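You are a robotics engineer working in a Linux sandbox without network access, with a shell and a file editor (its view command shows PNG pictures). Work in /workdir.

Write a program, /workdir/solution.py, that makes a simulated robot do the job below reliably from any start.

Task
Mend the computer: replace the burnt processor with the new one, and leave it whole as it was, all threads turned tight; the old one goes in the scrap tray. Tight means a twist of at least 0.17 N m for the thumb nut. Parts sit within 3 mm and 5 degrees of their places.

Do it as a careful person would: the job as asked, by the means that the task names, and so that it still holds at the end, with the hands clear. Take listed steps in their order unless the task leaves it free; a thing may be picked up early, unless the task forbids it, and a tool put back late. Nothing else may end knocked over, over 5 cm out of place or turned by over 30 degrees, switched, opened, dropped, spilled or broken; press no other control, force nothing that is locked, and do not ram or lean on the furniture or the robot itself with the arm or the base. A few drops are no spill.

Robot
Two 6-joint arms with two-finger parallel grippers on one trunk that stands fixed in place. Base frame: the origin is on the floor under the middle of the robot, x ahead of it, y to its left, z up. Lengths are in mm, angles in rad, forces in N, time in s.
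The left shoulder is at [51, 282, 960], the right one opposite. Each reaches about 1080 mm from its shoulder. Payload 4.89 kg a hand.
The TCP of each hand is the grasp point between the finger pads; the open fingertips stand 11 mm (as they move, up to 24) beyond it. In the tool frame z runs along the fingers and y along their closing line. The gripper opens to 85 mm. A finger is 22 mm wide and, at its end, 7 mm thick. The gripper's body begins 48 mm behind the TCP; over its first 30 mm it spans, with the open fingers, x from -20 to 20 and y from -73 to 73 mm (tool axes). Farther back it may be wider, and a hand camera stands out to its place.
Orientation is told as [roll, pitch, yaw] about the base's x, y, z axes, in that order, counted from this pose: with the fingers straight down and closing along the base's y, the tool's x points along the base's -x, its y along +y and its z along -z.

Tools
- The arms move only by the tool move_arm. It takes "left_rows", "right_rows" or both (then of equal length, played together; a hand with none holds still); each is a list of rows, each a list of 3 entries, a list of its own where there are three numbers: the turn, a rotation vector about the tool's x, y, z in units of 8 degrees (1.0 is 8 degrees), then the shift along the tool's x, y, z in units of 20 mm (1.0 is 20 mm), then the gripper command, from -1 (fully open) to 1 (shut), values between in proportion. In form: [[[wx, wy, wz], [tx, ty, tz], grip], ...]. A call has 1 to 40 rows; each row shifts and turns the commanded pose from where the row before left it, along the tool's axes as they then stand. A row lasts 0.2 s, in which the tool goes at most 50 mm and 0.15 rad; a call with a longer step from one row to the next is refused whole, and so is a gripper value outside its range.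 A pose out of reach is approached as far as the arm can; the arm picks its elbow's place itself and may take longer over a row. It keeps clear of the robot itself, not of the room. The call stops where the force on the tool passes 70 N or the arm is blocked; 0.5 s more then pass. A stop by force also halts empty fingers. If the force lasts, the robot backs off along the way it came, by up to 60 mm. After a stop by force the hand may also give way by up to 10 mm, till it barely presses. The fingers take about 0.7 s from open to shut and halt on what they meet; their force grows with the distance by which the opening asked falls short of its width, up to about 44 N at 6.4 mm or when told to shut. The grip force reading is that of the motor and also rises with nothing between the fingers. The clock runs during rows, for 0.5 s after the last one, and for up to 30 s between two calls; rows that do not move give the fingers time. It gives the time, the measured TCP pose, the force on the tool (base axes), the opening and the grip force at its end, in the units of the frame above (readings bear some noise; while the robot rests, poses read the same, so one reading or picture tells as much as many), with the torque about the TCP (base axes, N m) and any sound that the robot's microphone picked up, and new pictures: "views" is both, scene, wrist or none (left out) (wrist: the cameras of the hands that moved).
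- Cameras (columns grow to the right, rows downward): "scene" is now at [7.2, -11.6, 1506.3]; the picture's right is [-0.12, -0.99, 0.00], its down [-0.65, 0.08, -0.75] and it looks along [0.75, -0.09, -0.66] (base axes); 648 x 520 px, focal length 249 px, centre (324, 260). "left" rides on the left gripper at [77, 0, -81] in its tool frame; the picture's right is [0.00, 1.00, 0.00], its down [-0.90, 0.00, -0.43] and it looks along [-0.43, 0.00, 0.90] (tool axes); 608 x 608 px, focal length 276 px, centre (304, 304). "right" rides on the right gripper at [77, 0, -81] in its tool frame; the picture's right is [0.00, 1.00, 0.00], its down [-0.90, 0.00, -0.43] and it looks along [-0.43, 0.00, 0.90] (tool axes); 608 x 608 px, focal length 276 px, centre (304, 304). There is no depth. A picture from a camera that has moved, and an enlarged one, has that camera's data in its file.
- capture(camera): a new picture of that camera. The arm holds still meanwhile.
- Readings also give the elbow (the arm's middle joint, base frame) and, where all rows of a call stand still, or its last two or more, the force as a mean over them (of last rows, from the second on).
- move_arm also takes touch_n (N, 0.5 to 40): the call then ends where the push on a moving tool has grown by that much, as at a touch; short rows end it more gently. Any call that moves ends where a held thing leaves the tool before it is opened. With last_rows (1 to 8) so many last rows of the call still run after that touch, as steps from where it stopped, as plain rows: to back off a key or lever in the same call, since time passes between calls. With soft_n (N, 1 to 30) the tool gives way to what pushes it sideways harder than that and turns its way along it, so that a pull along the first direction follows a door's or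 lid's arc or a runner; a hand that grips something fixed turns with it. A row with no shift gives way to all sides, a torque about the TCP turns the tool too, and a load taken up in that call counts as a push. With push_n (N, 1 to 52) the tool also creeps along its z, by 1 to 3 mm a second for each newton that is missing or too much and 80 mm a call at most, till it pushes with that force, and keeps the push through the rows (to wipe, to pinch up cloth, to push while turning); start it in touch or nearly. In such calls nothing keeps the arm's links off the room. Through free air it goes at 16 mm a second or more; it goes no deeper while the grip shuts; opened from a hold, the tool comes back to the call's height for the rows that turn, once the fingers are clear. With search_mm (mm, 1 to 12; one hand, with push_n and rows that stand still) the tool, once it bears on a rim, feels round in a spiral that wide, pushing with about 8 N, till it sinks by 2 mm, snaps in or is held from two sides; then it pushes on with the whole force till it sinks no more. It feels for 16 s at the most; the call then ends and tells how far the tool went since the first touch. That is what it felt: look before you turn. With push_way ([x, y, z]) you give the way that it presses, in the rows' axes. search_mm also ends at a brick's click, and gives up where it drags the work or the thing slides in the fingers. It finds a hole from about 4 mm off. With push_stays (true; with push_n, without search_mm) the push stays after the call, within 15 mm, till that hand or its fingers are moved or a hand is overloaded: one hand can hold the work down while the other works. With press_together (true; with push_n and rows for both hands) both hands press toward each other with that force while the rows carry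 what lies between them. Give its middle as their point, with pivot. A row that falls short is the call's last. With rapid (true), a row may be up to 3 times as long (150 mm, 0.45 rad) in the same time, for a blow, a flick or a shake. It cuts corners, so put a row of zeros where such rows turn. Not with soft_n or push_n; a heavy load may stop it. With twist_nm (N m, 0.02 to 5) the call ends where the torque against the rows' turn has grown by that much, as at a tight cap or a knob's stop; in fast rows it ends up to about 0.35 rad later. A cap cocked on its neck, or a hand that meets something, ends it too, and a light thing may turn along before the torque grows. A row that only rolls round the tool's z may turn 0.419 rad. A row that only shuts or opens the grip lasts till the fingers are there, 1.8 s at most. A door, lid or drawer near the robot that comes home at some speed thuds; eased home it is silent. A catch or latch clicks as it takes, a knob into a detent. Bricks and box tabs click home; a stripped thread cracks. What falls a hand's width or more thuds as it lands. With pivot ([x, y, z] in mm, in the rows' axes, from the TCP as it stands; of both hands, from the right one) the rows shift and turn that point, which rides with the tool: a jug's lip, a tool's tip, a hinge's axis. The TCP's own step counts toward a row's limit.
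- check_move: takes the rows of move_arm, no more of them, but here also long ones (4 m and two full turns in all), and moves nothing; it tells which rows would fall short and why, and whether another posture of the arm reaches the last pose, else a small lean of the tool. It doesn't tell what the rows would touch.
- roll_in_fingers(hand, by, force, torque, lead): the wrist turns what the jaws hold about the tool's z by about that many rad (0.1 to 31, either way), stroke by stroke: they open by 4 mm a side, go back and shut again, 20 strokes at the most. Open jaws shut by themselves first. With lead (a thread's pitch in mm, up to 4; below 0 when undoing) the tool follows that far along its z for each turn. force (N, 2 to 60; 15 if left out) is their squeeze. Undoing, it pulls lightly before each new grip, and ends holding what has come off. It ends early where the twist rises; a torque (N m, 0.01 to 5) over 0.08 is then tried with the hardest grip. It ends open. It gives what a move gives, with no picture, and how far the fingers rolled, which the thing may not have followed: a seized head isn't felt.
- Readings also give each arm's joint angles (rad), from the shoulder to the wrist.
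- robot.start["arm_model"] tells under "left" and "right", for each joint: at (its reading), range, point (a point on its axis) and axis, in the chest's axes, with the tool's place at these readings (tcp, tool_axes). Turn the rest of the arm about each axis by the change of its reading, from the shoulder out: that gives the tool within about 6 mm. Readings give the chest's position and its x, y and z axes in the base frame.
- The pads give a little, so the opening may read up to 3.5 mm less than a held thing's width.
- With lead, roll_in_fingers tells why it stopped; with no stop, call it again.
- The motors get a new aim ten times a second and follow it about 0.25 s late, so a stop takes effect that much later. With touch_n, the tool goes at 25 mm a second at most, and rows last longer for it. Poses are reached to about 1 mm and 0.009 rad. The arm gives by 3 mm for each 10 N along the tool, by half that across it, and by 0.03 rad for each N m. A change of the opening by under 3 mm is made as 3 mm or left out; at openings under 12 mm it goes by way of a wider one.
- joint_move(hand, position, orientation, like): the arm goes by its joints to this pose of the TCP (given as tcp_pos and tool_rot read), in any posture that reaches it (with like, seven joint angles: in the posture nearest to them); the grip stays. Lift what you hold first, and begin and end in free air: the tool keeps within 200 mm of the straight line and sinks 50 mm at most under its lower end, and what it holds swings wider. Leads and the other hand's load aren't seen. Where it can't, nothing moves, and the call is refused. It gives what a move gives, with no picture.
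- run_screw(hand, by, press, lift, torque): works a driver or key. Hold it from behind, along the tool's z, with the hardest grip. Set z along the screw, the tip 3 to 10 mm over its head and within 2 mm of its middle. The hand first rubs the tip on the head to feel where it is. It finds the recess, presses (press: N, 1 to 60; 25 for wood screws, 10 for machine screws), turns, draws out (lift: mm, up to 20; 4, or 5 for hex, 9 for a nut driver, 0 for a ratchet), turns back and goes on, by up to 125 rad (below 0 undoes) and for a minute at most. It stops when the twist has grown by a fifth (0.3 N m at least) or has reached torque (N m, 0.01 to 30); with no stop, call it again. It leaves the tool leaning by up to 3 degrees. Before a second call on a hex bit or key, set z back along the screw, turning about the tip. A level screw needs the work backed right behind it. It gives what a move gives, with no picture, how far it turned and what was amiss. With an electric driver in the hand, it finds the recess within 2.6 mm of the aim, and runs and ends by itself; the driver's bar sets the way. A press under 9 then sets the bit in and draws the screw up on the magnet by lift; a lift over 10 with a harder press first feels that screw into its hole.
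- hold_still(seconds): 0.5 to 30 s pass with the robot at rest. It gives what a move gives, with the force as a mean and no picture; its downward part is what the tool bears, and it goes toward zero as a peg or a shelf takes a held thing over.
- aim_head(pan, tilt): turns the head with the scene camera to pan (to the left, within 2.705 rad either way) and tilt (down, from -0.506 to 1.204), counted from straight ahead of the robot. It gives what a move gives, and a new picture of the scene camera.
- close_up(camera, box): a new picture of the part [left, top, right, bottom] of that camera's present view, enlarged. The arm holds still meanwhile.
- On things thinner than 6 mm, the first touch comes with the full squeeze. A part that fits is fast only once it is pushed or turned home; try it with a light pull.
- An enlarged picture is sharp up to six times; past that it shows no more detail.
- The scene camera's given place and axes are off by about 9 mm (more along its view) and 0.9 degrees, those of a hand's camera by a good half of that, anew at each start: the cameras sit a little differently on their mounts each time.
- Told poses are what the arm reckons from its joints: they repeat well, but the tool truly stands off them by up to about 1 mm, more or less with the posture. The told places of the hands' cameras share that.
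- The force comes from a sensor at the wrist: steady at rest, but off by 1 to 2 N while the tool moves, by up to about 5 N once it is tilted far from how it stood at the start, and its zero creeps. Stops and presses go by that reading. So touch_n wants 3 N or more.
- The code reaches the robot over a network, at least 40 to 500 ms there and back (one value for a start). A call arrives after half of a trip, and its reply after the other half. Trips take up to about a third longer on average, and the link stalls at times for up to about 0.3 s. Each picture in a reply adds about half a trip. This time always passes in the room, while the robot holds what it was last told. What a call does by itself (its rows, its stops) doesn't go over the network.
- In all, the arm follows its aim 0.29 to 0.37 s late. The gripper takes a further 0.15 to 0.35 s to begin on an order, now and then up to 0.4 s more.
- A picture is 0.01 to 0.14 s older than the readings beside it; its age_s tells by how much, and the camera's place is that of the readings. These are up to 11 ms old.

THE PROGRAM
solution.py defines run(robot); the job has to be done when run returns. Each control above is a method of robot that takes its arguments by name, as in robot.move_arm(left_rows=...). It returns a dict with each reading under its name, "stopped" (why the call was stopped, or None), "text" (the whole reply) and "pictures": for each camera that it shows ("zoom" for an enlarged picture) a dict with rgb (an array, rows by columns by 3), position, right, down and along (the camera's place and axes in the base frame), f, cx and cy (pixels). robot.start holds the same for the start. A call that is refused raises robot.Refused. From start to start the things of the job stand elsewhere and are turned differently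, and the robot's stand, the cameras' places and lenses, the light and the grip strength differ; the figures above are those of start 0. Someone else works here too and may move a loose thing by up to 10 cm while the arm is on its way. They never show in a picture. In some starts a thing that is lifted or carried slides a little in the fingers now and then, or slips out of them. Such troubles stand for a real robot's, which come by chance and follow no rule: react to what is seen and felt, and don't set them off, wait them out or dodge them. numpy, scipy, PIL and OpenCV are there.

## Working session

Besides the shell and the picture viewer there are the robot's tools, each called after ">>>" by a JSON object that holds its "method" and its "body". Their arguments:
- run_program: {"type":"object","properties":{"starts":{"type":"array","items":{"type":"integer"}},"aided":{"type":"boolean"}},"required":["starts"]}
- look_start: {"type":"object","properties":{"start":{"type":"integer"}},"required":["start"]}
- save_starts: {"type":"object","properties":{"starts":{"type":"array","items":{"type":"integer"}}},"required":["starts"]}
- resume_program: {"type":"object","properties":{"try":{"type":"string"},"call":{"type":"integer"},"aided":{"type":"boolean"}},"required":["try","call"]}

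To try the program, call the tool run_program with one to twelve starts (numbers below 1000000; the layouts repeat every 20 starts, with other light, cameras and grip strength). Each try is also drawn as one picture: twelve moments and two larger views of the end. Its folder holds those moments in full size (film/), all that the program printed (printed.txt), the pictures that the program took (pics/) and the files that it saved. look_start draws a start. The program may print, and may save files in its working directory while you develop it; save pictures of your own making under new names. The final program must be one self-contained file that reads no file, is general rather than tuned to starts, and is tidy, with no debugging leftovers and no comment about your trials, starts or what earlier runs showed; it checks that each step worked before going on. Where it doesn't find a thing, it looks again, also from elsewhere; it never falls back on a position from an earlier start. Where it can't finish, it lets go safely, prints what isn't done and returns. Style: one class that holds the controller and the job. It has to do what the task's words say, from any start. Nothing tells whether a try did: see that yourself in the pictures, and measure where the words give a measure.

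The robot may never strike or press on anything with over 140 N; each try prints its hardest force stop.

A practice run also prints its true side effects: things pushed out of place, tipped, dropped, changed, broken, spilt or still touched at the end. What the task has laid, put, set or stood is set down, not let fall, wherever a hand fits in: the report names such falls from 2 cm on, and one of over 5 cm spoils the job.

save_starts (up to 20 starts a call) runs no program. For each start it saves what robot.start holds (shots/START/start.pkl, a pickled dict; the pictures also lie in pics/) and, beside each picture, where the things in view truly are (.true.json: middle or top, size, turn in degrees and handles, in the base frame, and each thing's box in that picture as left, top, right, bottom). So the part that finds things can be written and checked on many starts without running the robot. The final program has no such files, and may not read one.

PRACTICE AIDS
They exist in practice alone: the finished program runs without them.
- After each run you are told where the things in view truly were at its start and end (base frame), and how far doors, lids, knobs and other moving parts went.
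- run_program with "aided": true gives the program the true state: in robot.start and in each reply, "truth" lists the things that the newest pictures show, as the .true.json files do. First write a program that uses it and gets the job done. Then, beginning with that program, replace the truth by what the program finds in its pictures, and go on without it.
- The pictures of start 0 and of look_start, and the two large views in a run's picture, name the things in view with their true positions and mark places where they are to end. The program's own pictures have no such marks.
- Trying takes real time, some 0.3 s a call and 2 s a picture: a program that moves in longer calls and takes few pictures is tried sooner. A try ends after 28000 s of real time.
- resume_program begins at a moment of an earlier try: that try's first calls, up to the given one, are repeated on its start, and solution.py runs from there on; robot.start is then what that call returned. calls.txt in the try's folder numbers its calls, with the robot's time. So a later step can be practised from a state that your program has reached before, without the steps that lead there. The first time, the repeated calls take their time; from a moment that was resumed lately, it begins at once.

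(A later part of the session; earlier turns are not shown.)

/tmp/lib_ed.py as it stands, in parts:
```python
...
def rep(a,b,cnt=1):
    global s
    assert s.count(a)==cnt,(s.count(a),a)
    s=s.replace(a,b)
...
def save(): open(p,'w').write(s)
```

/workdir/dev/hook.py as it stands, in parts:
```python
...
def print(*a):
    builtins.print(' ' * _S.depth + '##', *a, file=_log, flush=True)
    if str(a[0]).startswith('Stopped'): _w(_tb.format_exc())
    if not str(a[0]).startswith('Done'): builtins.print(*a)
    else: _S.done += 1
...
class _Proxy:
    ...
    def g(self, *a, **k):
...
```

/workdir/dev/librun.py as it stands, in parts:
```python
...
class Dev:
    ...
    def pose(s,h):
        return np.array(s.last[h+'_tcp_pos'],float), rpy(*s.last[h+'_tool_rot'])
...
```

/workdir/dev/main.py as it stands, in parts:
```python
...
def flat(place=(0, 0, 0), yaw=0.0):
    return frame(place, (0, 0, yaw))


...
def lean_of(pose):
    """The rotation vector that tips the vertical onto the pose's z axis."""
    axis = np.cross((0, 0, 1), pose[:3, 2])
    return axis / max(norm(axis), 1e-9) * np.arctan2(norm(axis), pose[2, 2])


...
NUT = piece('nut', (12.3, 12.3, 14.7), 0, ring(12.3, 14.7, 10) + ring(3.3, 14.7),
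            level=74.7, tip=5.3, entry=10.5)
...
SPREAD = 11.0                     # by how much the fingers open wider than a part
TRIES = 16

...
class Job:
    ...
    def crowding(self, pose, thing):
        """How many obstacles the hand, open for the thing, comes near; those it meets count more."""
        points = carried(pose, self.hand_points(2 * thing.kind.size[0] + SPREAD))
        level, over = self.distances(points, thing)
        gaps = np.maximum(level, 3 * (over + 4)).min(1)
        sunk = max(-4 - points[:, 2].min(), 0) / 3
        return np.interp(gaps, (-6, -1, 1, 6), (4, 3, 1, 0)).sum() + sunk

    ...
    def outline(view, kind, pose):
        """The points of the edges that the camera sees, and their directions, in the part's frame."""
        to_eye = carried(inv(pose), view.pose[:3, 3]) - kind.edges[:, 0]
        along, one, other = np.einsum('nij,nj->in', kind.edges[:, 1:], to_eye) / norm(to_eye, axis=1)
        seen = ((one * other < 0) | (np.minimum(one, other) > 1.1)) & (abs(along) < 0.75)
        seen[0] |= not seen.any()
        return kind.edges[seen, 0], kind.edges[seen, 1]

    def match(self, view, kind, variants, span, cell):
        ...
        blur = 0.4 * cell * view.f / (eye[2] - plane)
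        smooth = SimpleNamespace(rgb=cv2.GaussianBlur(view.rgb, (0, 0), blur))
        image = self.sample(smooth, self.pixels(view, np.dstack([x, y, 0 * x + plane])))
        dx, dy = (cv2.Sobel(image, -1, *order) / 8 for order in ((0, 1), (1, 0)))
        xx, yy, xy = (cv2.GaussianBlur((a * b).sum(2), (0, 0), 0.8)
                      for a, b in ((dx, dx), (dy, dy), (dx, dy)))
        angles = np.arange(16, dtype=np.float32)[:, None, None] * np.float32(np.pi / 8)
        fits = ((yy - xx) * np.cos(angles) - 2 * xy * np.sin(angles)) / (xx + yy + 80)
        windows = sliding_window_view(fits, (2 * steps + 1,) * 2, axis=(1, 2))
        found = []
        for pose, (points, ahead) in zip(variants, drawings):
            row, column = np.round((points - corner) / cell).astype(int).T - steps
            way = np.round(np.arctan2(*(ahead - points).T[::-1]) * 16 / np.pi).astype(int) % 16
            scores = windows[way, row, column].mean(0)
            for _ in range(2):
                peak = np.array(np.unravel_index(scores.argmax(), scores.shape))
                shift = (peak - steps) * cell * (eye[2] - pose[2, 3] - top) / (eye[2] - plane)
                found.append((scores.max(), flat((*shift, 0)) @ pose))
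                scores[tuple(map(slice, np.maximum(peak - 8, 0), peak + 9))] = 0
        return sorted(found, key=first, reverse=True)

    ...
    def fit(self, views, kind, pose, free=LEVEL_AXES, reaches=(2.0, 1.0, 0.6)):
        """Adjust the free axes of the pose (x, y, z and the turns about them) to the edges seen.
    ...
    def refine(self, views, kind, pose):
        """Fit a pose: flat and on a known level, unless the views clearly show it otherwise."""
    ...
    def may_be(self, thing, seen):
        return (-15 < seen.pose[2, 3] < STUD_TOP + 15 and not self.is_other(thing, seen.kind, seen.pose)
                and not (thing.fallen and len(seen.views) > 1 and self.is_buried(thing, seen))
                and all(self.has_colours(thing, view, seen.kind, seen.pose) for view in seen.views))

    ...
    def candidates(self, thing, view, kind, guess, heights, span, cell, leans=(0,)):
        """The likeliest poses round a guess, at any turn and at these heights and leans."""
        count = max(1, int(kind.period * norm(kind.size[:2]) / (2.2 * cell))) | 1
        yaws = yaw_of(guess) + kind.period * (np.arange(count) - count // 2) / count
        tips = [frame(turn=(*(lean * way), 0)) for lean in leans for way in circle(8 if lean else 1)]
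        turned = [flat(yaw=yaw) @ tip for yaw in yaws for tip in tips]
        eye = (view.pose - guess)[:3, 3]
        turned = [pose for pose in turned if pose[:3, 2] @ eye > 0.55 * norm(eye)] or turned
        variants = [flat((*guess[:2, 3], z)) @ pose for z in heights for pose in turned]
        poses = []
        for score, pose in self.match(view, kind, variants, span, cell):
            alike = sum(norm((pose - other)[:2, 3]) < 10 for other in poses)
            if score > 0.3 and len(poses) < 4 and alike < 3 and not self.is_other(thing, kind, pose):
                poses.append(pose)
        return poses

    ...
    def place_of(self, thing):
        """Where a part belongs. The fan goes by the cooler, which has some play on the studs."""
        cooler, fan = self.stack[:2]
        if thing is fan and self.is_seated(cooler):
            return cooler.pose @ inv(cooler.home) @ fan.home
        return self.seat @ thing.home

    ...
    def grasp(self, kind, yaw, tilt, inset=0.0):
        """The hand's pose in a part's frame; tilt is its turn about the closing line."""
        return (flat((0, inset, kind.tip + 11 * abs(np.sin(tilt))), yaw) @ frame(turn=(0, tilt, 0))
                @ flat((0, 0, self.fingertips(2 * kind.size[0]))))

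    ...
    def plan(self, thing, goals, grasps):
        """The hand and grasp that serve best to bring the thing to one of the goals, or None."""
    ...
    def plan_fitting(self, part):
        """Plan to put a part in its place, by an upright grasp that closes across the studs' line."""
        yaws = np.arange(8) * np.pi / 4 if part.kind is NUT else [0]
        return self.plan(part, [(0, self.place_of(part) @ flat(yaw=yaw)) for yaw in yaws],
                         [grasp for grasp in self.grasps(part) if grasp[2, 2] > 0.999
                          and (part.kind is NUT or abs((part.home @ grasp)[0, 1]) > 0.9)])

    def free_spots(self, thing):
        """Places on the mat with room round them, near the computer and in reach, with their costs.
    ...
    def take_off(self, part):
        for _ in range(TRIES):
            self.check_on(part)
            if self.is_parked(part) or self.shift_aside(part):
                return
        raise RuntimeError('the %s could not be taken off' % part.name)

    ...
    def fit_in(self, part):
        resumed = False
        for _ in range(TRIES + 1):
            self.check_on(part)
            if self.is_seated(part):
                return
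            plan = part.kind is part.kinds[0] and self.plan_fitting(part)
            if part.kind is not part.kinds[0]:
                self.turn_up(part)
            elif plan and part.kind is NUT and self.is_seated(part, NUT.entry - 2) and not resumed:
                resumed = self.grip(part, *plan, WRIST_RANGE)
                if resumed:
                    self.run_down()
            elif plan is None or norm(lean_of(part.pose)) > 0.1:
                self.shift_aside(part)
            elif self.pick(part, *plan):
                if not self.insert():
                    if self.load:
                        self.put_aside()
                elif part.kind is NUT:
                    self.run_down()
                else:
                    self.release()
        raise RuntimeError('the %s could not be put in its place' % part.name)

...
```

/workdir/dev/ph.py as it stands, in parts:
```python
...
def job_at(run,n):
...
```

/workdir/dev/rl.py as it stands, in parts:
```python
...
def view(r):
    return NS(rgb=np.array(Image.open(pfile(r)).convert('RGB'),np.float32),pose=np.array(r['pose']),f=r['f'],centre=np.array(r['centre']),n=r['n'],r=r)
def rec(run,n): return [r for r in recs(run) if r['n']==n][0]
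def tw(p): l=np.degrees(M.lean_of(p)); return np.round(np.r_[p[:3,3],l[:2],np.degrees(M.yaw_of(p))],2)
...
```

```bash
cd /workdir; cat dev/lean.py; cat dev/hook.py; cat dev/drop.py; cat dev/ph.py; cat /tmp/lib_ed.py; cat /tmp/t5.py
```

```text
"""benchmark: single close views of leaning chips"""
exec(open('/workdir/dev/ph.py').read().split("if __name__=='__main__':\n    S")[0])
from multiprocessing import Pool
def cases():
    out=[]
    for run in sorted(os.listdir('/workdir/runs')):
        if run[:3] not in ('025','026','030','031','032','033'): continue
        per={}
        for r in recs(run):
            if r['caller']!='inspect' or not r['kind'].startswith('chip') or r['org'] is None: continue
            for t in r['truth']:
                if 'processor' in t['name'] and 'centre' in t and 8<float(t['tilt'])<172:
                    c=np.array(t['centre'])-r['org']; c[2]=np.mean(t['foot_top_z'])-749
                    g=np.array(r['guess'])
                    if norm(c[:2]-g[:2,3])<42 and norm(np.array(r['where'])[:3,3]-c)>70: per.setdefault((t['name'][:3],round(c[0]/4),round(c[1]/4)),[]).append((run,r['n'],t['name'],c,float(t['tilt'])))
        for v in per.values(): out+=v[:(12 if 40<v[0][4]<140 else 3)]
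    return out
def one(case):
    run,n,name,c,tilt=case
    r=rec(run,n); j=job_at(run,n); th=j.new if 'new' in name else j.burnt; th.fallen=True; th.kind=M.CHIP
    g=np.array(r['guess']); g=M.flat((*g[:2,3],50),0.3)
    t0=time.time(); v=view(r); found=M.likeliest(j.recognise(th,v,M.sighting(M.CHIP,g)))
    def good(s):
        b=s.pose@s.kind.body
        return norm(M.middle_of(s.kind,s.pose)-c)<10 and abs(np.degrees(np.arccos(b[2,2]))-tilt)<13
    return '%s %d t%d %s %s %.0fs'%(run,n,tilt,''.join('+' if good(s) else '-' for s in found) or '.',[(tw(s.pose).round().astype(int).tolist(),round(float(s.odds),2)) for s in found[:1]],time.time()-t0),any(map(good,found)),bool(found) and good(found[0]),sum(not good(s) for s in found)
if __name__=='__main__':
    C=cases()
    with Pool(2) as p: res=p.map(one,C,1)
    if '-v' in sys.argv:
        for r in res: print(r[0])
    print(len(res),'any',sum(r[1] for r in res),'first',sum(r[2] for r in res),'wrong',sum(r[3] for r in res))


# ---- development wrapper
import builtins, json as _json, time as _time, traceback as _tb
_log = open('log.txt', 'w'); _views = open('views.jsonl', 'w'); _states = open('states.jsonl', 'w'); _S = SimpleNamespace(done=0, n=0, depth=0, truth=[], org=None, t=0, w0=_time.time())
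def print(*a):
    builtins.print(' ' * _S.depth + '##', *a, file=_log, flush=True)
    if str(a[0]).startswith('Stopped'): _w(_tb.format_exc())
    if not str(a[0]).startswith('Done'): builtins.print(*a)
    else: _S.done += 1
def _w(*a): builtins.print(' ' * _S.depth + ' '.join(map(str, a)), file=_log, flush=True)
def _kn(k): return k.name + ('' if k.body[2, 2] > 0.5 else '_over' if k.body[2, 2] < -0.5 else '_side')
def _dump(j):
    L = lambda a: None if a is None else np.asarray(a).tolist()
    _states.write(_json.dumps(dict(n=_S.n, done=_S.done, org=L(_S.org), hand=j.hand, opening=j.opening, seat=L(j.seat), stands=L(j.stands), **{k: {h: L(v) for h, v in getattr(j, k).items()} for k in ('aim', 'base', 'mount')},
        sight={h: L(v) for h, v in j.sight.items()}, lens={h: (v.f, L(v.centre)) for h, v in j.lens.items()}, things=[([k is t.kind for k in t.kinds].index(True), L(t.pose), L(t.home), bool(t.fallen)) for t in j.things])) + '\n'); _states.flush()
def _restore(robot, st):
    A = lambda a: None if a is None else np.array(a)
    pic = lambda h: dict(rgb=np.zeros((608, 608, 3)), f=st['lens'][h][0], cx=st['lens'][h][1][0], cy=st['lens'][h][1][1], position=[0, 0, 0], right=[1, 0, 0], down=[0, 1, 0], along=[0, 0, 1])
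    robot.start = dict(robot.hold_still(seconds=0.5), pictures={h: pic(h) for h in SIDES})
    j = Job(robot); _S.org = A(st['org']); _S.done = st['done']
    j.hand, j.opening, j.seat, j.stands = st['hand'], {h: min(v, 85.0) for h, v in st['opening'].items()}, A(st['seat']), list(A(st['stands']))
    for k in ('base', 'mount') + ('aim',) * ('aim' in st): setattr(j, k, {h: A(v) for h, v in st[k].items()})
    if 'sight' in st: j.sight = {h: tuple(A(v)) for h, v in st['sight'].items()}
    else:
        def placed(pic):
            v = j.view_of(pic); v.pose = j.where() @ j.mount[j.hand]; return v
        j.placed = placed
    for t, (k, p, h, f) in zip(j.things, st['things']): t.kind, t.pose, t.home, t.fallen = t.kinds[k], A(p), A(h), f
    return j
def _f(x):
    if isinstance(x, np.ndarray) and x.shape == (4, 4):
        l = np.degrees(lean_of(x)); return '[%.1f %.1f %.1f y%.1f l%.1f,%.1f]' % (*x[:3, 3], np.degrees(yaw_of(x)), l[0], l[1])
    if isinstance(x, SimpleNamespace) and hasattr(x, 'support'): return '<%s %s %.2f>' % (_kn(x.kind), _f(x.pose), x.support)
    if isinstance(x, SimpleNamespace) and hasattr(x, 'edges'): return _kn(x)
    if isinstance(x, SimpleNamespace): return getattr(x, 'name', 'v%s' % getattr(x, 'n', ''))
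    if callable(x): return x.__name__
    if isinstance(x, (float, np.floating)): return '%.2f' % x
    if isinstance(x, (tuple, list)): return '(' + ','.join(map(_f, x)) + ')' if len(x) < 5 else '(..%d)' % len(x)
    if isinstance(x, np.ndarray): return str(np.round(x, 1).tolist())
    if hasattr(x, '__next__'): return 'gen'
    return str(x)
_TN = {'mainboard': 'mainboard', 'scrap tray': 'scrap tray', 'new processor': 'new proc', 'burnt processor': 'burnt', 'cooler': 'copper', 'fan': 'fan', 'clamp bar': 'bar', 'first nut': 'nut', 'second nut': 'nut'}
def _tr(thing, pose=None):
    pose = thing.pose if pose is None else pose
    c = [t for t in _S.truth if _TN.get(thing.name, '??') in t['name'] and 'centre' in t]
    if not c or _S.org is None or pose is None: return ''
    t = min(c, key=lambda t: norm(np.array(t['centre']) - _S.org - pose[:3, 3]))
    return 'TRUE[%.1f %.1f %.0f..%.0f y%.0f t%s]' % (*(np.array(t['centre']) - _S.org)[:2], *(np.array(t['foot_top_z']) - 749), t['yaw'] + 90, t['tilt'])
class _Proxy:
    def __init__(s, r):
        s._r = r; s.start = r.start; s.Refused = r.Refused
        for t in r.start.get('truth', []):
            if 'work board' in t['name']: _S.org = np.array([t['centre'][0] + 0.4, t['centre'][1], 749])
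    def __getattr__(s, name):
        def call(**k):
            _S.n += 1
            r = getattr(s._r, name)(**k)
            if r.get('pictures'): _S.truth = r.get('truth') or []
            for t in _S.truth:
                if 'work board' in t['name'] and _S.org is None: _S.org = np.array([t['centre'][0] + 0.4, t['centre'][1], 749])
            _S.t = r.get('t', _S.t)
            if name == 'move_arm':
                h = 'left' if 'left_rows' in k else 'right'
                _w('.%d t%.0f %s n%d %s p%s r%s F%s Tz%s o%s %s' % (_S.n, _S.t, h[0], len(k[h + '_rows']), {a: b for a, b in k.items() if 'rows' not in a} or '', r[h + '_tcp_pos'], r[h + '_tool_rot'], r[h + '_ft_force'], r[h + '_wrist_torque'][2], r[h + '_opening'], (r['stopped'] or '')[11:90]))
                for x in r['text'].split('\n'):
                    if not x.startswith(('left_', 'right_', 't:', 'chest', 'head pan', 'stopped', 'stops so', 'truth')) and 'joints allow' not in x: _w('!! ' + x[:200])
            return r
        return call
def _wrap(name):
    f = getattr(Job, name)
    def g(self, *a, **k):
        quiet = name in ('recognise', 'refine', 'has_colours', 'plan', 'turned_to_mark', 'fix_on_grid', 'capture', 'close_up', 'check_hold', 'confirm', 'find_mat', 'lower')
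        if name == 'locate' and self.load is None and self.tray.pose is not None: _dump(self)
        if not quiet: _w('>', name, *map(_f, a))
        _S.depth += 1
        try: r = f(self, *a, **k)
        finally: _S.depth -= 1
        extra = ''
        if name in ('capture', 'close_up'):
            r.n = _S.n
            _views.write(_json.dumps(dict(n=_S.n, what=name, hand=self.hand, kind=_kn(a[0]) if a else None, guess=a[1].tolist() if a else None, pose=r.pose.tolist(), f=r.f, centre=r.centre.tolist(), where=self.where().tolist(), load=self.load and self.load.name, truth=_S.truth, org=None if _S.org is None else _S.org.tolist(), caller=_tb.extract_stack()[-2].name)) + '\n'); _views.flush()
        if name in ('inspect', 'confirm'): extra = _kn(a[0].kind) + _f(a[0].pose) + _tr(a[0])
        if name == 'check_hold' and self.load: extra = 'hold ' + _f(self.hold) + ' at ' + _f(self.where() @ self.hold) + _tr(self.load, self.where() @ self.hold)
        if name == 'grip' and r: extra = 'hold ' + _f(self.hold)
        if name == 'calibrate': extra = 'base ' + _f(self.base[a[0]]) + ' mount ' + _f(self.mount[a[0]][:3, 3])
        if name == 'fix_on_grid': extra = _f(twist_of(inv(self.where() @ self.mount[self.hand]) @ a[0].pose) * (1, 1, 1, 200, 200, 200))
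        if name == 'refine': extra = _f([v for v in a[0]]) + _kn(a[1])
        if name == 'lower': extra = 'at ' + _f(self.where()) + ' goal ' + _f(a[0])
        if name == 'read_socket': extra = _f(self.seat)
        if name == 'has_colours' and (r or a[1].f < 330): return r
        if name == 'calibrate': _w('<', name, len(r), extra); return r
        _w('<', name, _f(r), extra)
        return r
    setattr(Job, name, g)
for _n in 'find_mat calibrate fix_on_grid capture close_up refine has_colours turned_to_mark inspect confirm search locate plan grip pick check_hold hover touch_down feel_in lower put_aside insert unscrew run_down twist_tight read_socket follow_board into_tray turn_up recognise drag neighbours'.split():
    if hasattr(Job, _n): _wrap(_n)
_STATE, _script = None, None
def run(robot):
    try:
        if _STATE: _S.n = _STATE['n']
        j = _restore(_Proxy(robot), _STATE) if _STATE else Job(_Proxy(robot))
        if _script: _script(j)
        else:
            if _STATE:
                steps = j.steps()[_STATE['done']:]; j.steps = lambda: steps
            j.run()
    except Exception:
        _w(_tb.format_exc()); builtins.print(_tb.format_exc()[-600:])
    _w('END t', _S.t, 'wall', _time.time() - _S.w0)
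_P_DROP, _MAX_DROPS = 0.2, 3
def _script(j):
    rng = np.random.default_rng(int(abs(sum(j.robot.start['left_tcp_pos']) + 7 * sum(j.robot.start['right_tcp_pos'])) * 10) + int(j.lens['left'].f * 100))
    real, drops = j.play, []
    def play(rows, **limits):
        names = [f.name for f in _tb.extract_stack()]
        if j.load and 'travel' in names and len(rows) > 4 and not limits and len(drops) < _MAX_DROPS and all(j.load is not d for d in drops) and rng.random() < _P_DROP * (0.4 if j.load.kind is COOLER else 1):
            drops.append(j.load)
            k = int(rng.integers(4, len(rows) + 1))
            wide = 1 - 2 * (2 * j.load.kind.size[0] + 9) / 85
            rows = [[r[0], r[1], wide if i >= k - 4 else r[2]] for i, r in enumerate(rows[:k])]
            _w('## TEST DROP', j.load.name, 'row', k)
            j.state = j.robot.move_arm(**{j.hand + '_rows': rows})
            j.state = j.robot.move_arm(**{j.hand + '_rows': [[[0, 0, 0], [0, 0, 0], wide]]})
            return real([j.row()]) or 'stopped'
        return real(rows, **limits)
    j.play = play
    j.run()
"""collect confirmed sightings (with truth) from logs -> /tmp/ph.pkl"""
exec(open('/workdir/dev/c1.py').read().split("if __name__")[0])
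import re
ALL={kn(k):k for k in M.NUTS+M.FANS+M.CHIPS+M.BARS+M.COOLERS}
P=r'\[(-?[\d.]+) (-?[\d.]+) (-?[\d.]+) y(-?[\d.]+) l(-?[\d.]+),(-?[\d.]+)\]'
def pose_of(g):
    x,y,z,yaw,lx,ly=map(float,g); return M.frame((x,y,z),np.radians((lx,ly,0)))@M.flat(yaw=np.radians(yaw))
def collect(run):
    out=[]; pairs=[]; name=None
    for l in open(f'/workdir/runs/{run}/log.txt'):
        m=re.search(r'> inspect (\w+ \w+|\w+) ',l)
        if m: name=m.group(1)
        m=re.search(r'< refine <(\w+) '+P+r' ([\d.]+)> \(v(\d+),v(\d+)\)',l)
        if m: pairs.append(m.groups())
        m=re.search(r'< inspect True (\w+)'+P+r'(TRUE\[(-?[\d.]+) (-?[\d.]+) (-?\d+)\.\.(-?\d+) y(-?\d+) t(\d+)\])?',l)
        if m and m.group(1) in ALL:
            g=m.groups(); pr=[p for p in pairs if p[1:7]==g[1:7]]
            if pr:
                k=ALL[g[0]]; pose=pose_of(g[1:7]); c=M.carried(pose,(0,0,k.size[2]/2))
                ok=g[7] is not None and norm(c-(float(g[8]),float(g[9]),(float(g[10])+float(g[11]))/2))<7
                out.append(dict(run=run,kind=g[0],pose=pose,views=(int(pr[-1][8]),int(pr[-1][9])),support=float(pr[-1][7]),ok=ok,name=name,truth=g[7]))
        if '< inspect' in l: pairs=[]
    return out
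def job_at(run,n):
    j=fresh(); sts=[json.loads(l) for l in open(f'/workdir/runs/{run}/states.jsonl')]
    sts=[s for s in sts if s['n']<=n]
    if not sts: return None
    st=sts[-1]; A=lambda a: None if a is None else np.array(a)
    for t,(k,p,h,f) in zip(j.things,st['things']): t.kind,t.pose,t.home,t.fallen=t.kinds[k],A(p),A(h),f
    j.stands=list(A(st['stands'])); j.seat=A(st['seat'])
    j.base={h:A(v) for h,v in st['base'].items()}; j.aim={h:A(v) for h,v in st['aim'].items()}; j.hand=st['hand']; j.mount={h:A(v) for h,v in st['mount'].items()}
    return j
def thing_of(j,name): return [t for t in j.things if t.name.startswith(name) or name.startswith(t.name)][0]
if __name__=='__main__':
    S=[]
    for run in sorted(os.listdir('/workdir/runs')):
        if run>='019' and os.path.exists(f'/workdir/runs/{run}/states.jsonl'): S+=collect(run)
    pickle.dump(S,open('/tmp/ph.pkl','wb')); print(len(S))
    for s in S:
        if not s['ok'] or '_' in s['kind'] or norm(M.lean_of(s['pose']))>0.01: print(s['run'],s['name'],s['kind'],tw(s['pose']).round(0),s['views'],s['support'],s['ok'],s['truth'])
p='/workdir/dev/main.py'
s=open(p).read()
def rep(a,b,cnt=1):
    global s
    assert s.count(a)==cnt,(s.count(a),a)
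    s=s.replace(a,b)
def between(a,b,new):
    global s
    assert s.count(a)==1,(s.count(a),a)
    i=s.index(a); j=s.index(b,i+1)
    s=s[:i]+new+s[j:]
def save(): open(p,'w').write(s)
exec(open('/workdir/dev/c4.py').read().split("if __name__=='__main__':\n    test")[0])
test('026_start26','burnt',(278,280,282,284,286))
test('026_start26','burnt',(316,318))
test('026_start26','burnt',(420,422))
test('026_start36','burnt',(257,259))
test('025_start20','burnt',(252,254,256,258,261))
test('025_start20','burnt',(272,274))
test('025_start32','burnt',(273,275,277,279))
test('025_start27','burnt',(260,263))
test('025_start27','first nut',(496,499))
test('025_start30','first nut',(582,584))
```

```bash
cd /workdir; cat > /tmp/e1.py <<'EOF'
exec(open('/tmp/lib_ed.py').read())
rep("""        yaws = np.arange(8) * np.pi / 4 if part.kind is NUT else [0]
        return self.plan(part, [(0, self.place_of(part) @ flat(yaw=yaw)) for yaw in yaws],
                         [grasp for grasp in self.grasps(part) if grasp[2, 2] > 0.999
                          and (part.kind is NUT or abs((part.home @ grasp)[0, 1]) > 0.9)])
""","""        yaws = np.arange(8) * np.pi / 4 if part.kind is NUT else [0]
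        grasps = [grasp for grasp in self.grasps(part)
                  if grasp[2, 2] > 0.999 and (part.kind is NUT or abs((part.home @ grasp)[0, 1]) > 0.9)
                  and self.crowding(part.pose @ grasp, part) < 2.5]
        return self.plan(part, [(0, self.place_of(part) @ flat(yaw=yaw)) for yaw in yaws], grasps)
""")
rep("elif plan is None or norm(lean_of(part.pose)) > 0.1:","elif plan is None or part.missed or norm(lean_of(part.pose)) > 0.1:")
rep("for _ in range(TRIES + 1):","for _ in range(TRIES):")
rep("TRIES = 16","TRIES = 18")
save()
EOF
python3 /tmp/e1.py
cat > /tmp/t7.py <<'EOF'
# crowding of the fitting grasps in all logged states
exec(open('/workdir/dev/ph.py').read().split("if __name__=='__main__':\n    S")[0])
import collections
res=collections.defaultdict(list)
for run in sorted(os.listdir('/workdir/runs')):
    if run[:3]!='028': continue
    sts=[json.loads(l) for l in open(f'/workdir/runs/{run}/states.jsonl')]
    seen=set()
    for st in sts:
        if st['done'] in seen or st['done']<8 or st['done']>15: continue
        seen.add(st['done'])
        j=job_at(run,st['n'])
        part=[j.new]+j.stack+j.nuts
        part=part[st['done']-8]
        gs=[g for g in j.grasps(part) if g[2,2]>0.999 and (part.kind is M.NUT or abs((part.home@g)[0,1])>0.9)]
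        c=[j.crowding(part.pose@g,part) for g in gs]
        res[(st['done'],part.name)].append((round(min(c),1),round(max(c),1)))
for k,v in res.items(): print(k,[tuple(map(float,x)) for x in v])
EOF
export OMP_NUM_THREADS=1; python3 /tmp/t7.py
```

```text
(8, 'new processor') [(0.0, 0.0), (0.0, 0.0), (0.0, 0.0), (0.0, 0.0), (0.0, 0.0), (0.0, 0.0), (0.0, 0.0), (0.0, 0.0), (0.0, 0.0), (0.0, 0.0), (0.0, 0.0), (0.0, 0.0)]
(9, 'cooler') [(0.0, 0.0), (0.0, 0.0), (0.0, 0.0), (0.0, 0.0), (0.0, 0.0), (0.0, 0.0), (0.0, 0.0), (0.0, 0.0), (0.0, 0.0), (0.0, 0.0), (0.0, 0.0), (0.0, 0.0)]
(10, 'fan') [(0.0, 0.0), (0.0, 0.0), (0.0, 0.0), (0.0, 0.0), (0.0, 0.0), (0.0, 0.0), (0.0, 0.0), (0.0, 0.0), (0.0, 0.0), (0.0, 0.0), (0.0, 0.0), (0.0, 0.0)]
(11, 'clamp bar') [(0.0, 0.0), (0.0, 0.0), (0.0, 0.0), (0.0, 0.0), (0.0, 0.0), (0.0, 0.0), (0.0, 0.0), (0.0, 0.0), (0.0, 0.0), (0.0, 0.0), (0.0, 0.0), (0.0, 0.0)]
(12, 'first nut') [(0.0, 0.0), (0.0, 0.0), (0.0, 0.0), (0.0, 0.0), (0.0, 0.0), (0.0, 0.0), (0.0, 0.0), (0.0, 0.0), (0.0, 0.0), (0.0, 0.0), (0.0, 0.0), (0.0, 0.0)]
(13, 'second nut') [(0.0, 0.4), (0.0, 0.0), (0.0, 0.0), (0.0, 0.0), (0.0, 0.0), (0.0, 0.3), (0.0, 0.0), (0.0, 0.0), (0.0, 0.0), (0.0, 0.0), (0.0, 0.0), (0.0, 0.0)]
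(14, 'first nut') [(0.0, 0.0), (0.0, 0.0), (0.0, 0.0), (0.0, 0.0), (0.0, 0.0), (0.0, 0.0), (0.0, 0.0), (0.0, 0.0), (0.0, 0.0), (0.0, 0.0), (0.0, 0.0), (0.0, 0.0)]
(15, 'second nut') [(0.0, 0.0), (0.0, 0.0), (0.0, 0.0), (0.0, 0.0), (0.0, 0.0), (0.0, 0.0), (0.0, 0.0), (0.0, 0.0), (0.0, 0.0), (0.0, 0.0), (0.0, 0.0), (0.0, 0.0)]
```

```bash
cd /workdir; export OMP_NUM_THREADS=1; time python3 dev/lean.py -v
```

```text
025_start20 252 t64 - [([-26, -67, 6, 23, 8, -4], 0.48)] 4s
025_start20 254 t64 . [] 4s
025_start20 256 t64 . [] 4s
025_start20 258 t64 . [] 4s
025_start20 261 t64 + [([-21, -67, 33, -64, -1, 1], 0.79)] 3s
025_start27 260 t22 + [([-24, -9, 18, -5, 16, 7], 0.75)] 1s
025_start27 263 t22 -- [([-24, -7, 16, 0, 0, 2], 0.76)] 1s
025_start27 274 t22 + [([-26, -9, 20, -4, 18, 6], 0.79)] 1s
025_start27 313 t13 + [([77, -111, 0, 0, 0, 48], 0.76)] 1s
025_start27 315 t13 - [([78, -114, -10, 0, 0, 52], 0.81)] 1s
025_start32 325 t19 +- [([-6, 58, 21, 2, -17, -2], 0.74)] 1s
025_start32 328 t19 + [([-6, 57, 22, -2, -17, -3], 0.76)] 1s
026_start20 267 t166 -++ [([-22, -37, 16, 0, 0, 62], 0.73)] 4s
026_start20 269 t166 ++ [([-22, -38, 18, 6, 14, -26], 0.72)] 4s
026_start20 281 t166 +++ [([-22, -36, 19, 5, 12, -26], 0.72)] 3s
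026_start20 340 t166 +++ [([-39, -44, 18, 8, 13, 58], 0.71)] 4s
026_start20 354 t166 +++ [([-39, -43, 19, 6, 11, 58], 0.71)] 3s
026_start20 369 t166 +++ [([-39, -43, 19, 6, 12, 58], 0.7)] 3s
026_start20 396 t165 +++ [([-36, -36, 19, 6, 12, 59], 0.72)] 3s
026_start20 411 t165 +++ [([-35, -37, 18, 8, 13, -31], 0.71)] 4s
026_start20 430 t166 - [([-35, -38, 16, 0, 0, -28], 0.83)] 1s
026_start20 432 t166 +++ [([-35, -39, 18, 7, 13, -27], 0.7)] 4s
026_start26 278 t138 +++ [([48, -130, 10, -40, -8, 11], 0.71)] 4s
026_start26 280 t138 . [] 4s
026_start32 269 t25 ++- [([40, -118, 2, 17, -4, 64], 0.74)] 3s
026_start32 271 t25 + [([40, -118, 9, 21, -8, -25], 0.84)] 1s
026_start32 284 t25 + [([40, -118, 9, 22, -10, 65], 0.83)] 1s
026_start32 351 t24 -- [([41, -124, -11, 16, -5, -25], 0.76)] 2s
026_start32 353 t24 + [([39, -118, 9, 21, -7, -24], 0.84)] 1s
026_start32 377 t20 + [([39, -119, 5, 15, -2, -22], 0.84)] 1s
026_start32 442 t19 + [([-31, 39, 23, -17, 5, -10], 0.84)] 1s
026_start32 451 t19 +-- [([-32, 37, 24, -8, 3, -11], 0.68)] 4s
026_start32 453 t19 + [([-29, 39, 20, -16, 3, -10], 0.75)] 1s
026_start32 496 t22 -- [([-23, 13, 13, 1, 16, -6], 0.71)] 4s
026_start32 498 t22 --- [([-19, 18, 5, 3, 16, -7], 0.72)] 3s
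026_start36 294 t166 +++ [([-4, -42, 19, -1, -14, -2], 0.72)] 4s
026_start36 296 t166 --+ [([-6, -43, 24, 0, 0, -2], 0.73)] 4s
026_start36 308 t166 +++ [([-4, -42, 19, -1, -14, -2], 0.72)] 4s
026_start36 364 t168 +++ [([-7, -37, 16, 0, 0, -1], 0.73)] 4s
026_start36 366 t168 + [([-9, -38, 24, 0, 0, -3], 0.79)] 1s
026_start36 375 t168 + [([-7, -40, 16, 0, 0, -3], 0.74)] 1s
026_start36 413 t169 ++- [([-11, -35, 24, 0, 0, -3], 0.73)] 4s
026_start36 415 t169 + [([-10, -36, 16, 0, 0, -4], 0.78)] 1s
026_start36 424 t169 + [([-10, -34, 16, 0, 0, -2], 0.77)] 1s
030_start40 258 t9 +- [([-47, -18, 28, -8, -4, -4], 0.81)] 1s
030_start42 263 t45 + [([50, -154, 15, 0, -41, 1], 0.68)] 4s
030_start42 265 t45 +- [([49, -155, 14, 0, -50, 0], 0.72)] 4s
030_start50 260 t31 . [] 4s
030_start50 262 t31 + [([50, -104, 9, 28, 3, 10], 0.84)] 1s
030_start52 272 t151 +++ [([64, -105, 6, 2, 30, -5], 0.72)] 4s
030_start52 274 t151 +++ [([64, -103, 5, 3, 30, -5], 0.72)] 4s
030_start55 258 t47 - [([-25, -54, 16, 0, 0, -28], 0.69)] 3s
030_start55 260 t47 . [] 4s
030_start55 262 t47 . [] 4s
030_start55 264 t47 - [([-13, -62, 49, 0, 0, 0], 0.56)] 4s
030_start55 266 t47 . [] 4s
030_start55 282 t47 . [] 4s
030_start55 284 t47 . [] 4s
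030_start55 286 t47 . [] 4s
030_start55 288 t47 . [] 4s
030_start55 290 t47 + [([-22, -51, 25, -39, 15, -28], 0.46)] 4s
030_start55 294 t47 . [] 4s
030_start55 460 t47 - [([5, -65, 56, -83, 8, 5], 0.65)] 3s
63 any 40 first 38 wrong 25/workdir/dev/lean.py:25: RuntimeWarning: invalid value encountered in arccos
  return norm(M.middle_of(s.kind,s.pose)-c)<10 and abs(np.degrees(np.arccos(b[2,2]))-tilt)<13

real	1m32.232s
user	2m59.547s
sys	0m0.238s
```

```bash
cd /workdir; export OMP_NUM_THREADS=1; python3 dev/show.py 030_start55 258 260 262 264 266 282 284 286; cat dev/c1.py | head -60; cat dev/show.py
```

```text
exec(open('/workdir/dev/rl.py').read())
def kn(k): return k.name + ('' if k.body[2, 2] > 0.5 else '_over' if k.body[2, 2] < -0.5 else '_side')
def fresh():
    j=M.Job.__new__(M.Job)
    j.board, j.tray = M.item('mainboard', M.BOARD), M.item('scrap tray', M.TRAY)
    j.new, j.burnt = M.item('new processor', *M.CHIPS), M.item('burnt processor', *M.CHIPS)
    j.nuts = [M.item('first nut', *M.NUTS), M.item('second nut', *M.NUTS)]
    j.stack = [M.item('cooler', *M.COOLERS), M.item('fan', *M.FANS), M.item('clamp bar', *M.BARS)] + j.nuts
    j.parts = [j.new, j.burnt] + j.stack
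    j.things = [j.board, j.tray] + j.parts
    j.load=None; j.stands=[]
    return j
if __name__=='__main__':
  R={r['n']:r for r in recs('015_start0')}
  for name,ns in (('nut_side',(289,291,293,295)),('nut_over',(330,332,334,336)),('nut_side',(354,356,358,360)),('nut',(390,392,394,396)),
                ('fan_side',(416,418,420,422)),('fan_over',(452,454,456,458)),('fan_side',(477,479,481,483)),('fan',(513,515,517,519))):
    print('==',name)
    j=fresh(); th=j.nuts[0] if 'nut' in name else j.stack[1]
    last=None
    for n in ns:
        th.kind=th.kinds[0]; th.fallen=True
        v=view(R[n]); g=np.array(R[n]['guess']); g=M.flat((g[0,3]+5,g[1,3]-7,0),0.3)
        t0=time.time(); found=j.recognise(th,v,M.sighting(th.kind,g))
        print(n,'%.1fs'%(time.time()-t0),[(kn(s.kind),tw(s.pose).tolist(),round(s.support,2)) for s in found])
        if last and found+last[1]:
            for s in found+last[1]:
                p,sup=j.refine([last[0],v],s.kind,s.pose); print('     pair',kn(s.kind),tw(p),round(sup,2))
        last=(v,found)
exec(open('/workdir/dev/rl.py').read())
run=sys.argv[1]; ns=[int(a) for a in sys.argv[2:]]
fs=[rec(run,n)['file'] for n in ns]
sheet([np.array(Image.open(f).convert('RGB')) for f in fs],4 if len(ns)>3 else 3,400 if len(ns)>3 else 560,ns)
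```

View /tmp/m.png

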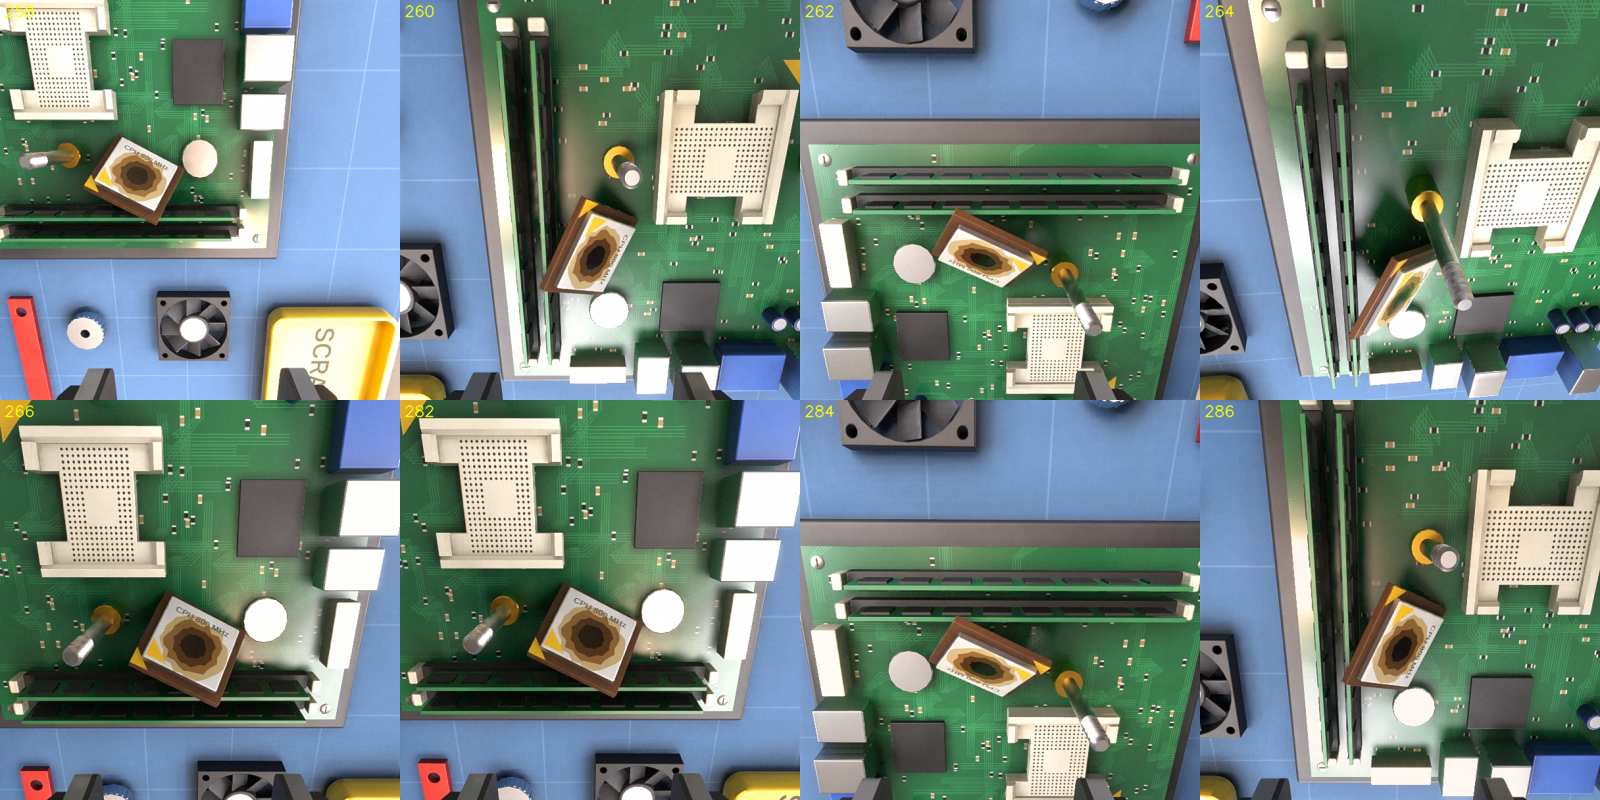

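```bash
cd /workdir; export OMP_NUM_THREADS=1; cat dev/rl.py; cat > /tmp/t8.py <<'EOF'
exec(open('/workdir/dev/ph.py').read().split("if __name__=='__main__':\n    S")[0])
run='030_start55'
for n in (258,260,262,266,282,284,286):
    r=rec(run,n); j=job_at(run,n); th=j.burnt; th.fallen=True; th.kind=M.CHIP
    t=[t for t in r['truth'] if 'burnt' in t['name']][0]
    c=np.array(t['centre'])-r['org']; c[2]=np.mean(t['foot_top_z'])-749
    g=np.array(r['guess']); g=M.flat((*g[:2,3],50),0.3); v=view(r)
    print(n,c.round(),t['tilt'],t['yaw'])
    anywhere = np.arange(-7, M.STUD_TOP + 10, 12)
    for leans,hs in (((0.3,0.6),anywhere[1::2]),((0.9,1.2),anywhere[1:6:2])):
        keep={}
        m=j.match
        def mm(*a):
            keep['r']=m(*a); return keep['r']
        j.match=mm
        ps=j.candidates(th,v,M.CHIP,g,hs,40,1.5,leans); j.match=m
        sc={id(p):s for s,p in keep['r']}
        for p in ps:
            q=j.fit([v],M.CHIP,p,M.ALL_AXES,(4.0,2.0))[0]; s=j.refine([v],M.CHIP,q)
            print('   %.2f'%sc[id(p)],tw(p).round().astype(int).tolist(),'->',tw(s.pose).round().astype(int).tolist(),'%.2f'%s.support,j.may_be(th,s))
        print('   --')
EOF
python3 /tmp/t8.py
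```

```text
import sys,time,json,glob,pickle,os; sys.path.insert(0,'/workdir/dev')
import numpy as np, cv2
from PIL import Image
import main as M
from types import SimpleNamespace as NS
from numpy.linalg import inv,norm
np.set_printoptions(suppress=True,linewidth=200)
J=M.Job.__new__(M.Job)
KIND={k.name:k for k in(M.NUT,M.BAR,M.FAN,M.COOLER,M.CHIP,M.TRAY,M.SOCKET,M.BOARD)}
def recs(run): 
    out=[json.loads(l) for l in open(f'/workdir/runs/{run}/views.jsonl')]
    fs=sorted(glob.glob(f'/workdir/runs/{run}/pics/*.png'),key=lambda f:int(os.path.basename(f).split('_')[0]))[-len(out):]
    for r,f in zip(out,fs): r['run']=run; r['file']=f
    return out
def pfile(r): return r['file']
def view(r):
    return NS(rgb=np.array(Image.open(pfile(r)).convert('RGB'),np.float32),pose=np.array(r['pose']),f=r['f'],centre=np.array(r['centre']),n=r['n'],r=r)
def rec(run,n): return [r for r in recs(run) if r['n']==n][0]
def tw(p): l=np.degrees(M.lean_of(p)); return np.round(np.r_[p[:3,3],l[:2],np.degrees(M.yaw_of(p))],2)
def draw(v,k,pose):
    im=np.ascontiguousarray(v.rgb.astype(np.uint8)); t=J.trace(v,k,pose,0.6); m=J.misses(t,pose)
    for u in J.pixels(v,M.carried(pose,J.outline(v,k,pose)[0])): cv2.circle(im,tuple(np.round((u-.5)*16).astype(int).tolist()),16,(255,0,255),-1,cv2.LINE_AA,4)
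    for u in t.spots[abs(m)<.35]: cv2.circle(im,tuple(np.round((u-.5)*16).astype(int).tolist()),20,(0,255,255),-1,cv2.LINE_AA,4)
    return im
def sheet(ims,cols=4,w=470,labels=None):
    ims=[cv2.resize(np.asarray(i,np.uint8),(w,w),interpolation=cv2.INTER_AREA) for i in ims]
    for i,l in zip(ims,labels or []): cv2.putText(i,str(l),(4,16),0,0.5,(255,255,0),1,cv2.LINE_AA)
    cols=min(cols,len(ims))
    while len(ims)%cols: ims.append(0*ims[0])
    Image.fromarray(np.vstack([np.hstack(ims[i:i+cols]) for i in range(0,len(ims),cols)])).save('/tmp/m.png')
258 [-24. -52.  34.] 47 -26.0
   0.74 [-28, -54, 5, -29, 18, 59] -> [-31, -56, 4, 0, 0, 58] 0.59 False
   0.73 [-27, -51, 5, 29, -18, 59] -> [-30, -54, -12, 31, -11, 61] 0.77 False
   0.73 [-27, -51, 5, 31, -14, -24] -> [-30, -54, -13, 31, -11, -29] 0.77 False
   0.63 [6, -80, 77, 34, 2, 3] -> [5, -80, 85, 0, 0, 0] 0.48 False
   --
   0.93 [4, -118, 5, -69, -4, 3] -> [-7, -149, -80, -52, -4, -1] 0.52 False
   0.93 [5, -118, 5, -69, 4, -4] -> [13, -145, -69, -55, 3, 0] 0.66 False
   0.92 [14, -94, 5, -69, -4, 3] -> [13, -94, 2, -68, -1, -1] 1.00 False
   0.92 [10, -87, 29, -69, -4, 3] -> [11, -93, 2, -69, -18, -9] 0.82 False
   --
260 [-24. -52.  34.] 47 -26.0
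   0.71 [17, -53, 29, -26, -23, -4] -> [11, -52, 41, -24, -43, -4] 0.69 False
   0.66 [17, -53, 29, -13, -11, -4] -> [12, -52, 40, -23, -42, -4] 0.65 False
   0.65 [17, -53, 29, -28, -19, -10] -> [12, -52, 40, -23, -42, -4] 0.65 False
   0.64 [5, -54, 53, -26, -23, -4] -> [2, -54, 60, -28, -53, -5] 0.68 False
   --
   0.80 [-51, -88, 5, -51, 9, -10] -> [-51, -90, 6, -57, -2, -1] 0.57 False
   0.79 [-29, -88, 5, -51, 9, -10] -> [-27, -91, 2, -57, -10, -3] 0.60 False
   0.75 [14, -80, 29, -51, 3, -4] -> [26, -86, 6, -44, -8, -2] 0.74 False
   0.74 [14, -80, 29, 51, 3, 3] -> [47, -84, 0, 0, 0, 49] 0.40 False
   --
262 [-24. -52.  34.] 47 -26.0
   0.80 [-57, -90, 53, -34, 2, -4] -> [-55, -89, 59, -44, -1, -1] 0.71 False
   0.80 [-60, -90, 53, -34, -2, 3] -> [-64, -89, 37, -13, 0, 0] 0.42 False
   0.80 [-47, -90, 53, -34, -2, 3] -> [-49, -87, 38, -30, -5, -2] 0.47 False
   0.79 [-45, -90, 53, -34, 2, -4] -> [-42, -88, 59, -41, 1, 0] 0.50 False
   --
   0.93 [-8, -90, 5, 69, 4, 3] -> [-8, -90, -26, 50, 0, 0] 0.58 False
   0.93 [7, -90, 5, 69, -4, -4] -> [9, -88, -57, 0, 0, -61] 0.28 False
   0.93 [-10, -92, 29, 69, 4, 3] -> [-11, -91, 9, 56, -1, 0] 1.00 False
   0.93 [7, -90, 5, 69, 4, 3] -> [6, -89, -83, 40, 0, 0] 0.51 False
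   --
266 [-24. -52.  34.] 47 -26.0
   0.83 [-8, -71, 77, 34, 2, 3] -> [-10, -68, 81, 33, -1, 2] 0.77 False
   0.83 [-3, -83, 53, 34, 2, 3] -> [-5, -78, 63, 31, -7, 8] 0.62 False
   0.82 [-3, -82, 53, 34, -2, -4] -> [-3, -78, 62, 30, -2, 2] 0.63 False
   0.78 [-8, -70, 77, 34, -2, -4] -> [-11, -68, 80, 33, -1, 1] 0.77 False
   --
   0.83 [9, -75, 29, -69, 4, -4] -> [13, -80, 16, 0, 0, 0] 0.59 False
   0.81 [16, -80, 5, -69, -4, 3] -> [10, -76, 25, -78, 15, 17] 0.63 False
   0.81 [-32, -87, 5, -69, -4, 3] -> [-29, -80, 16, 0, 0, -4] 0.40 False
   0.81 [12, -75, 29, -69, -4, 3] -> [6, -66, 53, -83, 10, 6] 0.72 False
   --
282 [-24. -52.  34.] 47 -26.0
   0.83 [-8, -73, 77, 34, 2, 3] -> [-9, -68, 84, 34, -2, 2] 0.77 False
   0.80 [-2, -83, 53, 34, -2, -4] -> [-2, -78, 65, 30, -2, 2] 0.64 False
   0.80 [-3, -83, 53, 34, 2, 3] -> [-5, -78, 65, 30, -2, 2] 0.64 False
   0.79 [-8, -71, 77, 34, -2, -4] -> [-9, -68, 84, 33, -1, 1] 0.76 False
   --
   0.86 [16, -96, 5, -69, 4, -4] -> [17, -96, -5, 0, 0, 0] 0.36 False
   0.86 [14, -96, 5, -69, -4, 3] -> [16, -97, -6, -70, 3, 5] 0.51 False
   0.85 [9, -76, 29, -69, 4, -4] -> [13, -82, 10, -68, 21, 5] 0.60 False
   0.83 [-56, -96, 5, -69, -4, 3] -> [-64, -111, -43, -60, 0, 0] 0.51 False
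   --
284 [-24. -52.  34.] 47 -26.0
   0.78 [-54, -90, 53, -34, 2, -4] -> [-53, -90, 61, -42, -5, -3] 0.68 False
   0.78 [-38, -90, 53, -34, -2, 3] -> [-37, -90, 64, -43, -5, -3] 0.70 False
   0.78 [-50, -90, 53, -34, -2, 3] -> [-50, -90, 63, -42, -4, -2] 0.72 False
   0.78 [-42, -90, 53, -34, 2, -4] -> [-38, -90, 64, -43, -1, -1] 0.77 False
   --
   0.93 [3, -93, 29, 69, -4, -4] -> [0, -92, 16, 0, 0, -36] 0.33 False
   0.92 [-9, -91, 29, 69, 4, 3] -> [-9, -92, 26, 60, 0, 0] 0.83 False
   0.92 [4, -91, 29, 69, 4, 3] -> [5, -92, 26, 60, 0, 0] 0.83 False
   0.92 [-14, -91, 29, 69, -4, -4] -> [-12, -92, 26, 60, 0, 0] 0.83 False
   --
286 [-24. -52.  34.] 47 -26.0
   0.71 [16, -52, 29, -26, -23, -4] -> [8, -53, 47, -31, -45, -5] 0.62 False
   0.66 [16, -52, 29, -1, -17, -4] -> [11, -53, 42, -21, -42, -6] 0.68 False
   0.66 [16, -53, 29, -13, -11, -4] -> [11, -54, 41, -22, -41, -6] 0.69 False
   0.65 [5, -54, 53, -28, -19, -10] -> [4, -54, 56, -32, -47, -8] 0.63 False
   --
   0.79 [22, -84, 5, 51, 9, 10] -> [9, -91, -12, 0, 0, 66] 0.37 False
   0.78 [16, -81, 29, -51, 3, -4] -> [25, -85, 13, -45, -4, -1] 0.70 False
   0.78 [22, -82, 5, -51, 3, -4] -> [29, -84, -8, -52, -4, -1] 0.80 False
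   0.77 [-48, -86, 5, -51, 3, -4] -> [-49, -88, 12, -55, 3, 1] 0.55 False
   --
```

```bash
cd /workdir; export OMP_NUM_THREADS=1; cp dev/main.py /tmp/main_fix1.py; cat > /tmp/e2.py <<'EOF'
exec(open('/tmp/lib_ed.py').read())
rep("from types import SimpleNamespace\n","from types import SimpleNamespace\nimport os\nX={k:float(os.environ.get(k,d)) for k,d in dict(AL=0.75,AN=0,HP=0,FA=0.55,MI=0,NC=4).items()}\n")
rep("(abs(along) < 0.75)","(abs(along) < (X['AL'] if kind.name=='chip' else 0.75))")
rep("        windows = sliding_window_view","        if X['HP']: fits -= X['HP']*np.array([cv2.blur(f,(int(14/cell)|1,)*2) for f in fits])\n        windows = sliding_window_view")
rep("scores = windows[way, row, column].mean(0)\n","scores = windows[way, row, column].mean(0) - X['AN']*abs(np.exp(way*np.pi/8*1j).mean())\n")
rep("> 0.55 * norm(eye)","> X['FA'] * norm(eye)")
rep("len(poses) < 4 and","len(poses) < X['NC'] and")
save()
EOF
python3 /tmp/e2.py
(for e in "AL=0.9" "AN=0.5" "HP=0.7" "AL=0.9 AN=0.5" "AL=0.9 HP=0.7"; do echo $e; env $e python3 dev/lean.py 2>/dev/null; done)
```

```text
AL=0.9
63 any 48 first 46 wrong 29
AN=0.5
63 any 44 first 42 wrong 34
HP=0.7
63 any 45 first 42 wrong 41
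AL=0.9 AN=0.5
63 any 44 first 42 wrong 33
AL=0.9 HP=0.7
Still running in the background as job /tmp/bash_jobs.1000/d0b8a345b48b (pid 9365).
```

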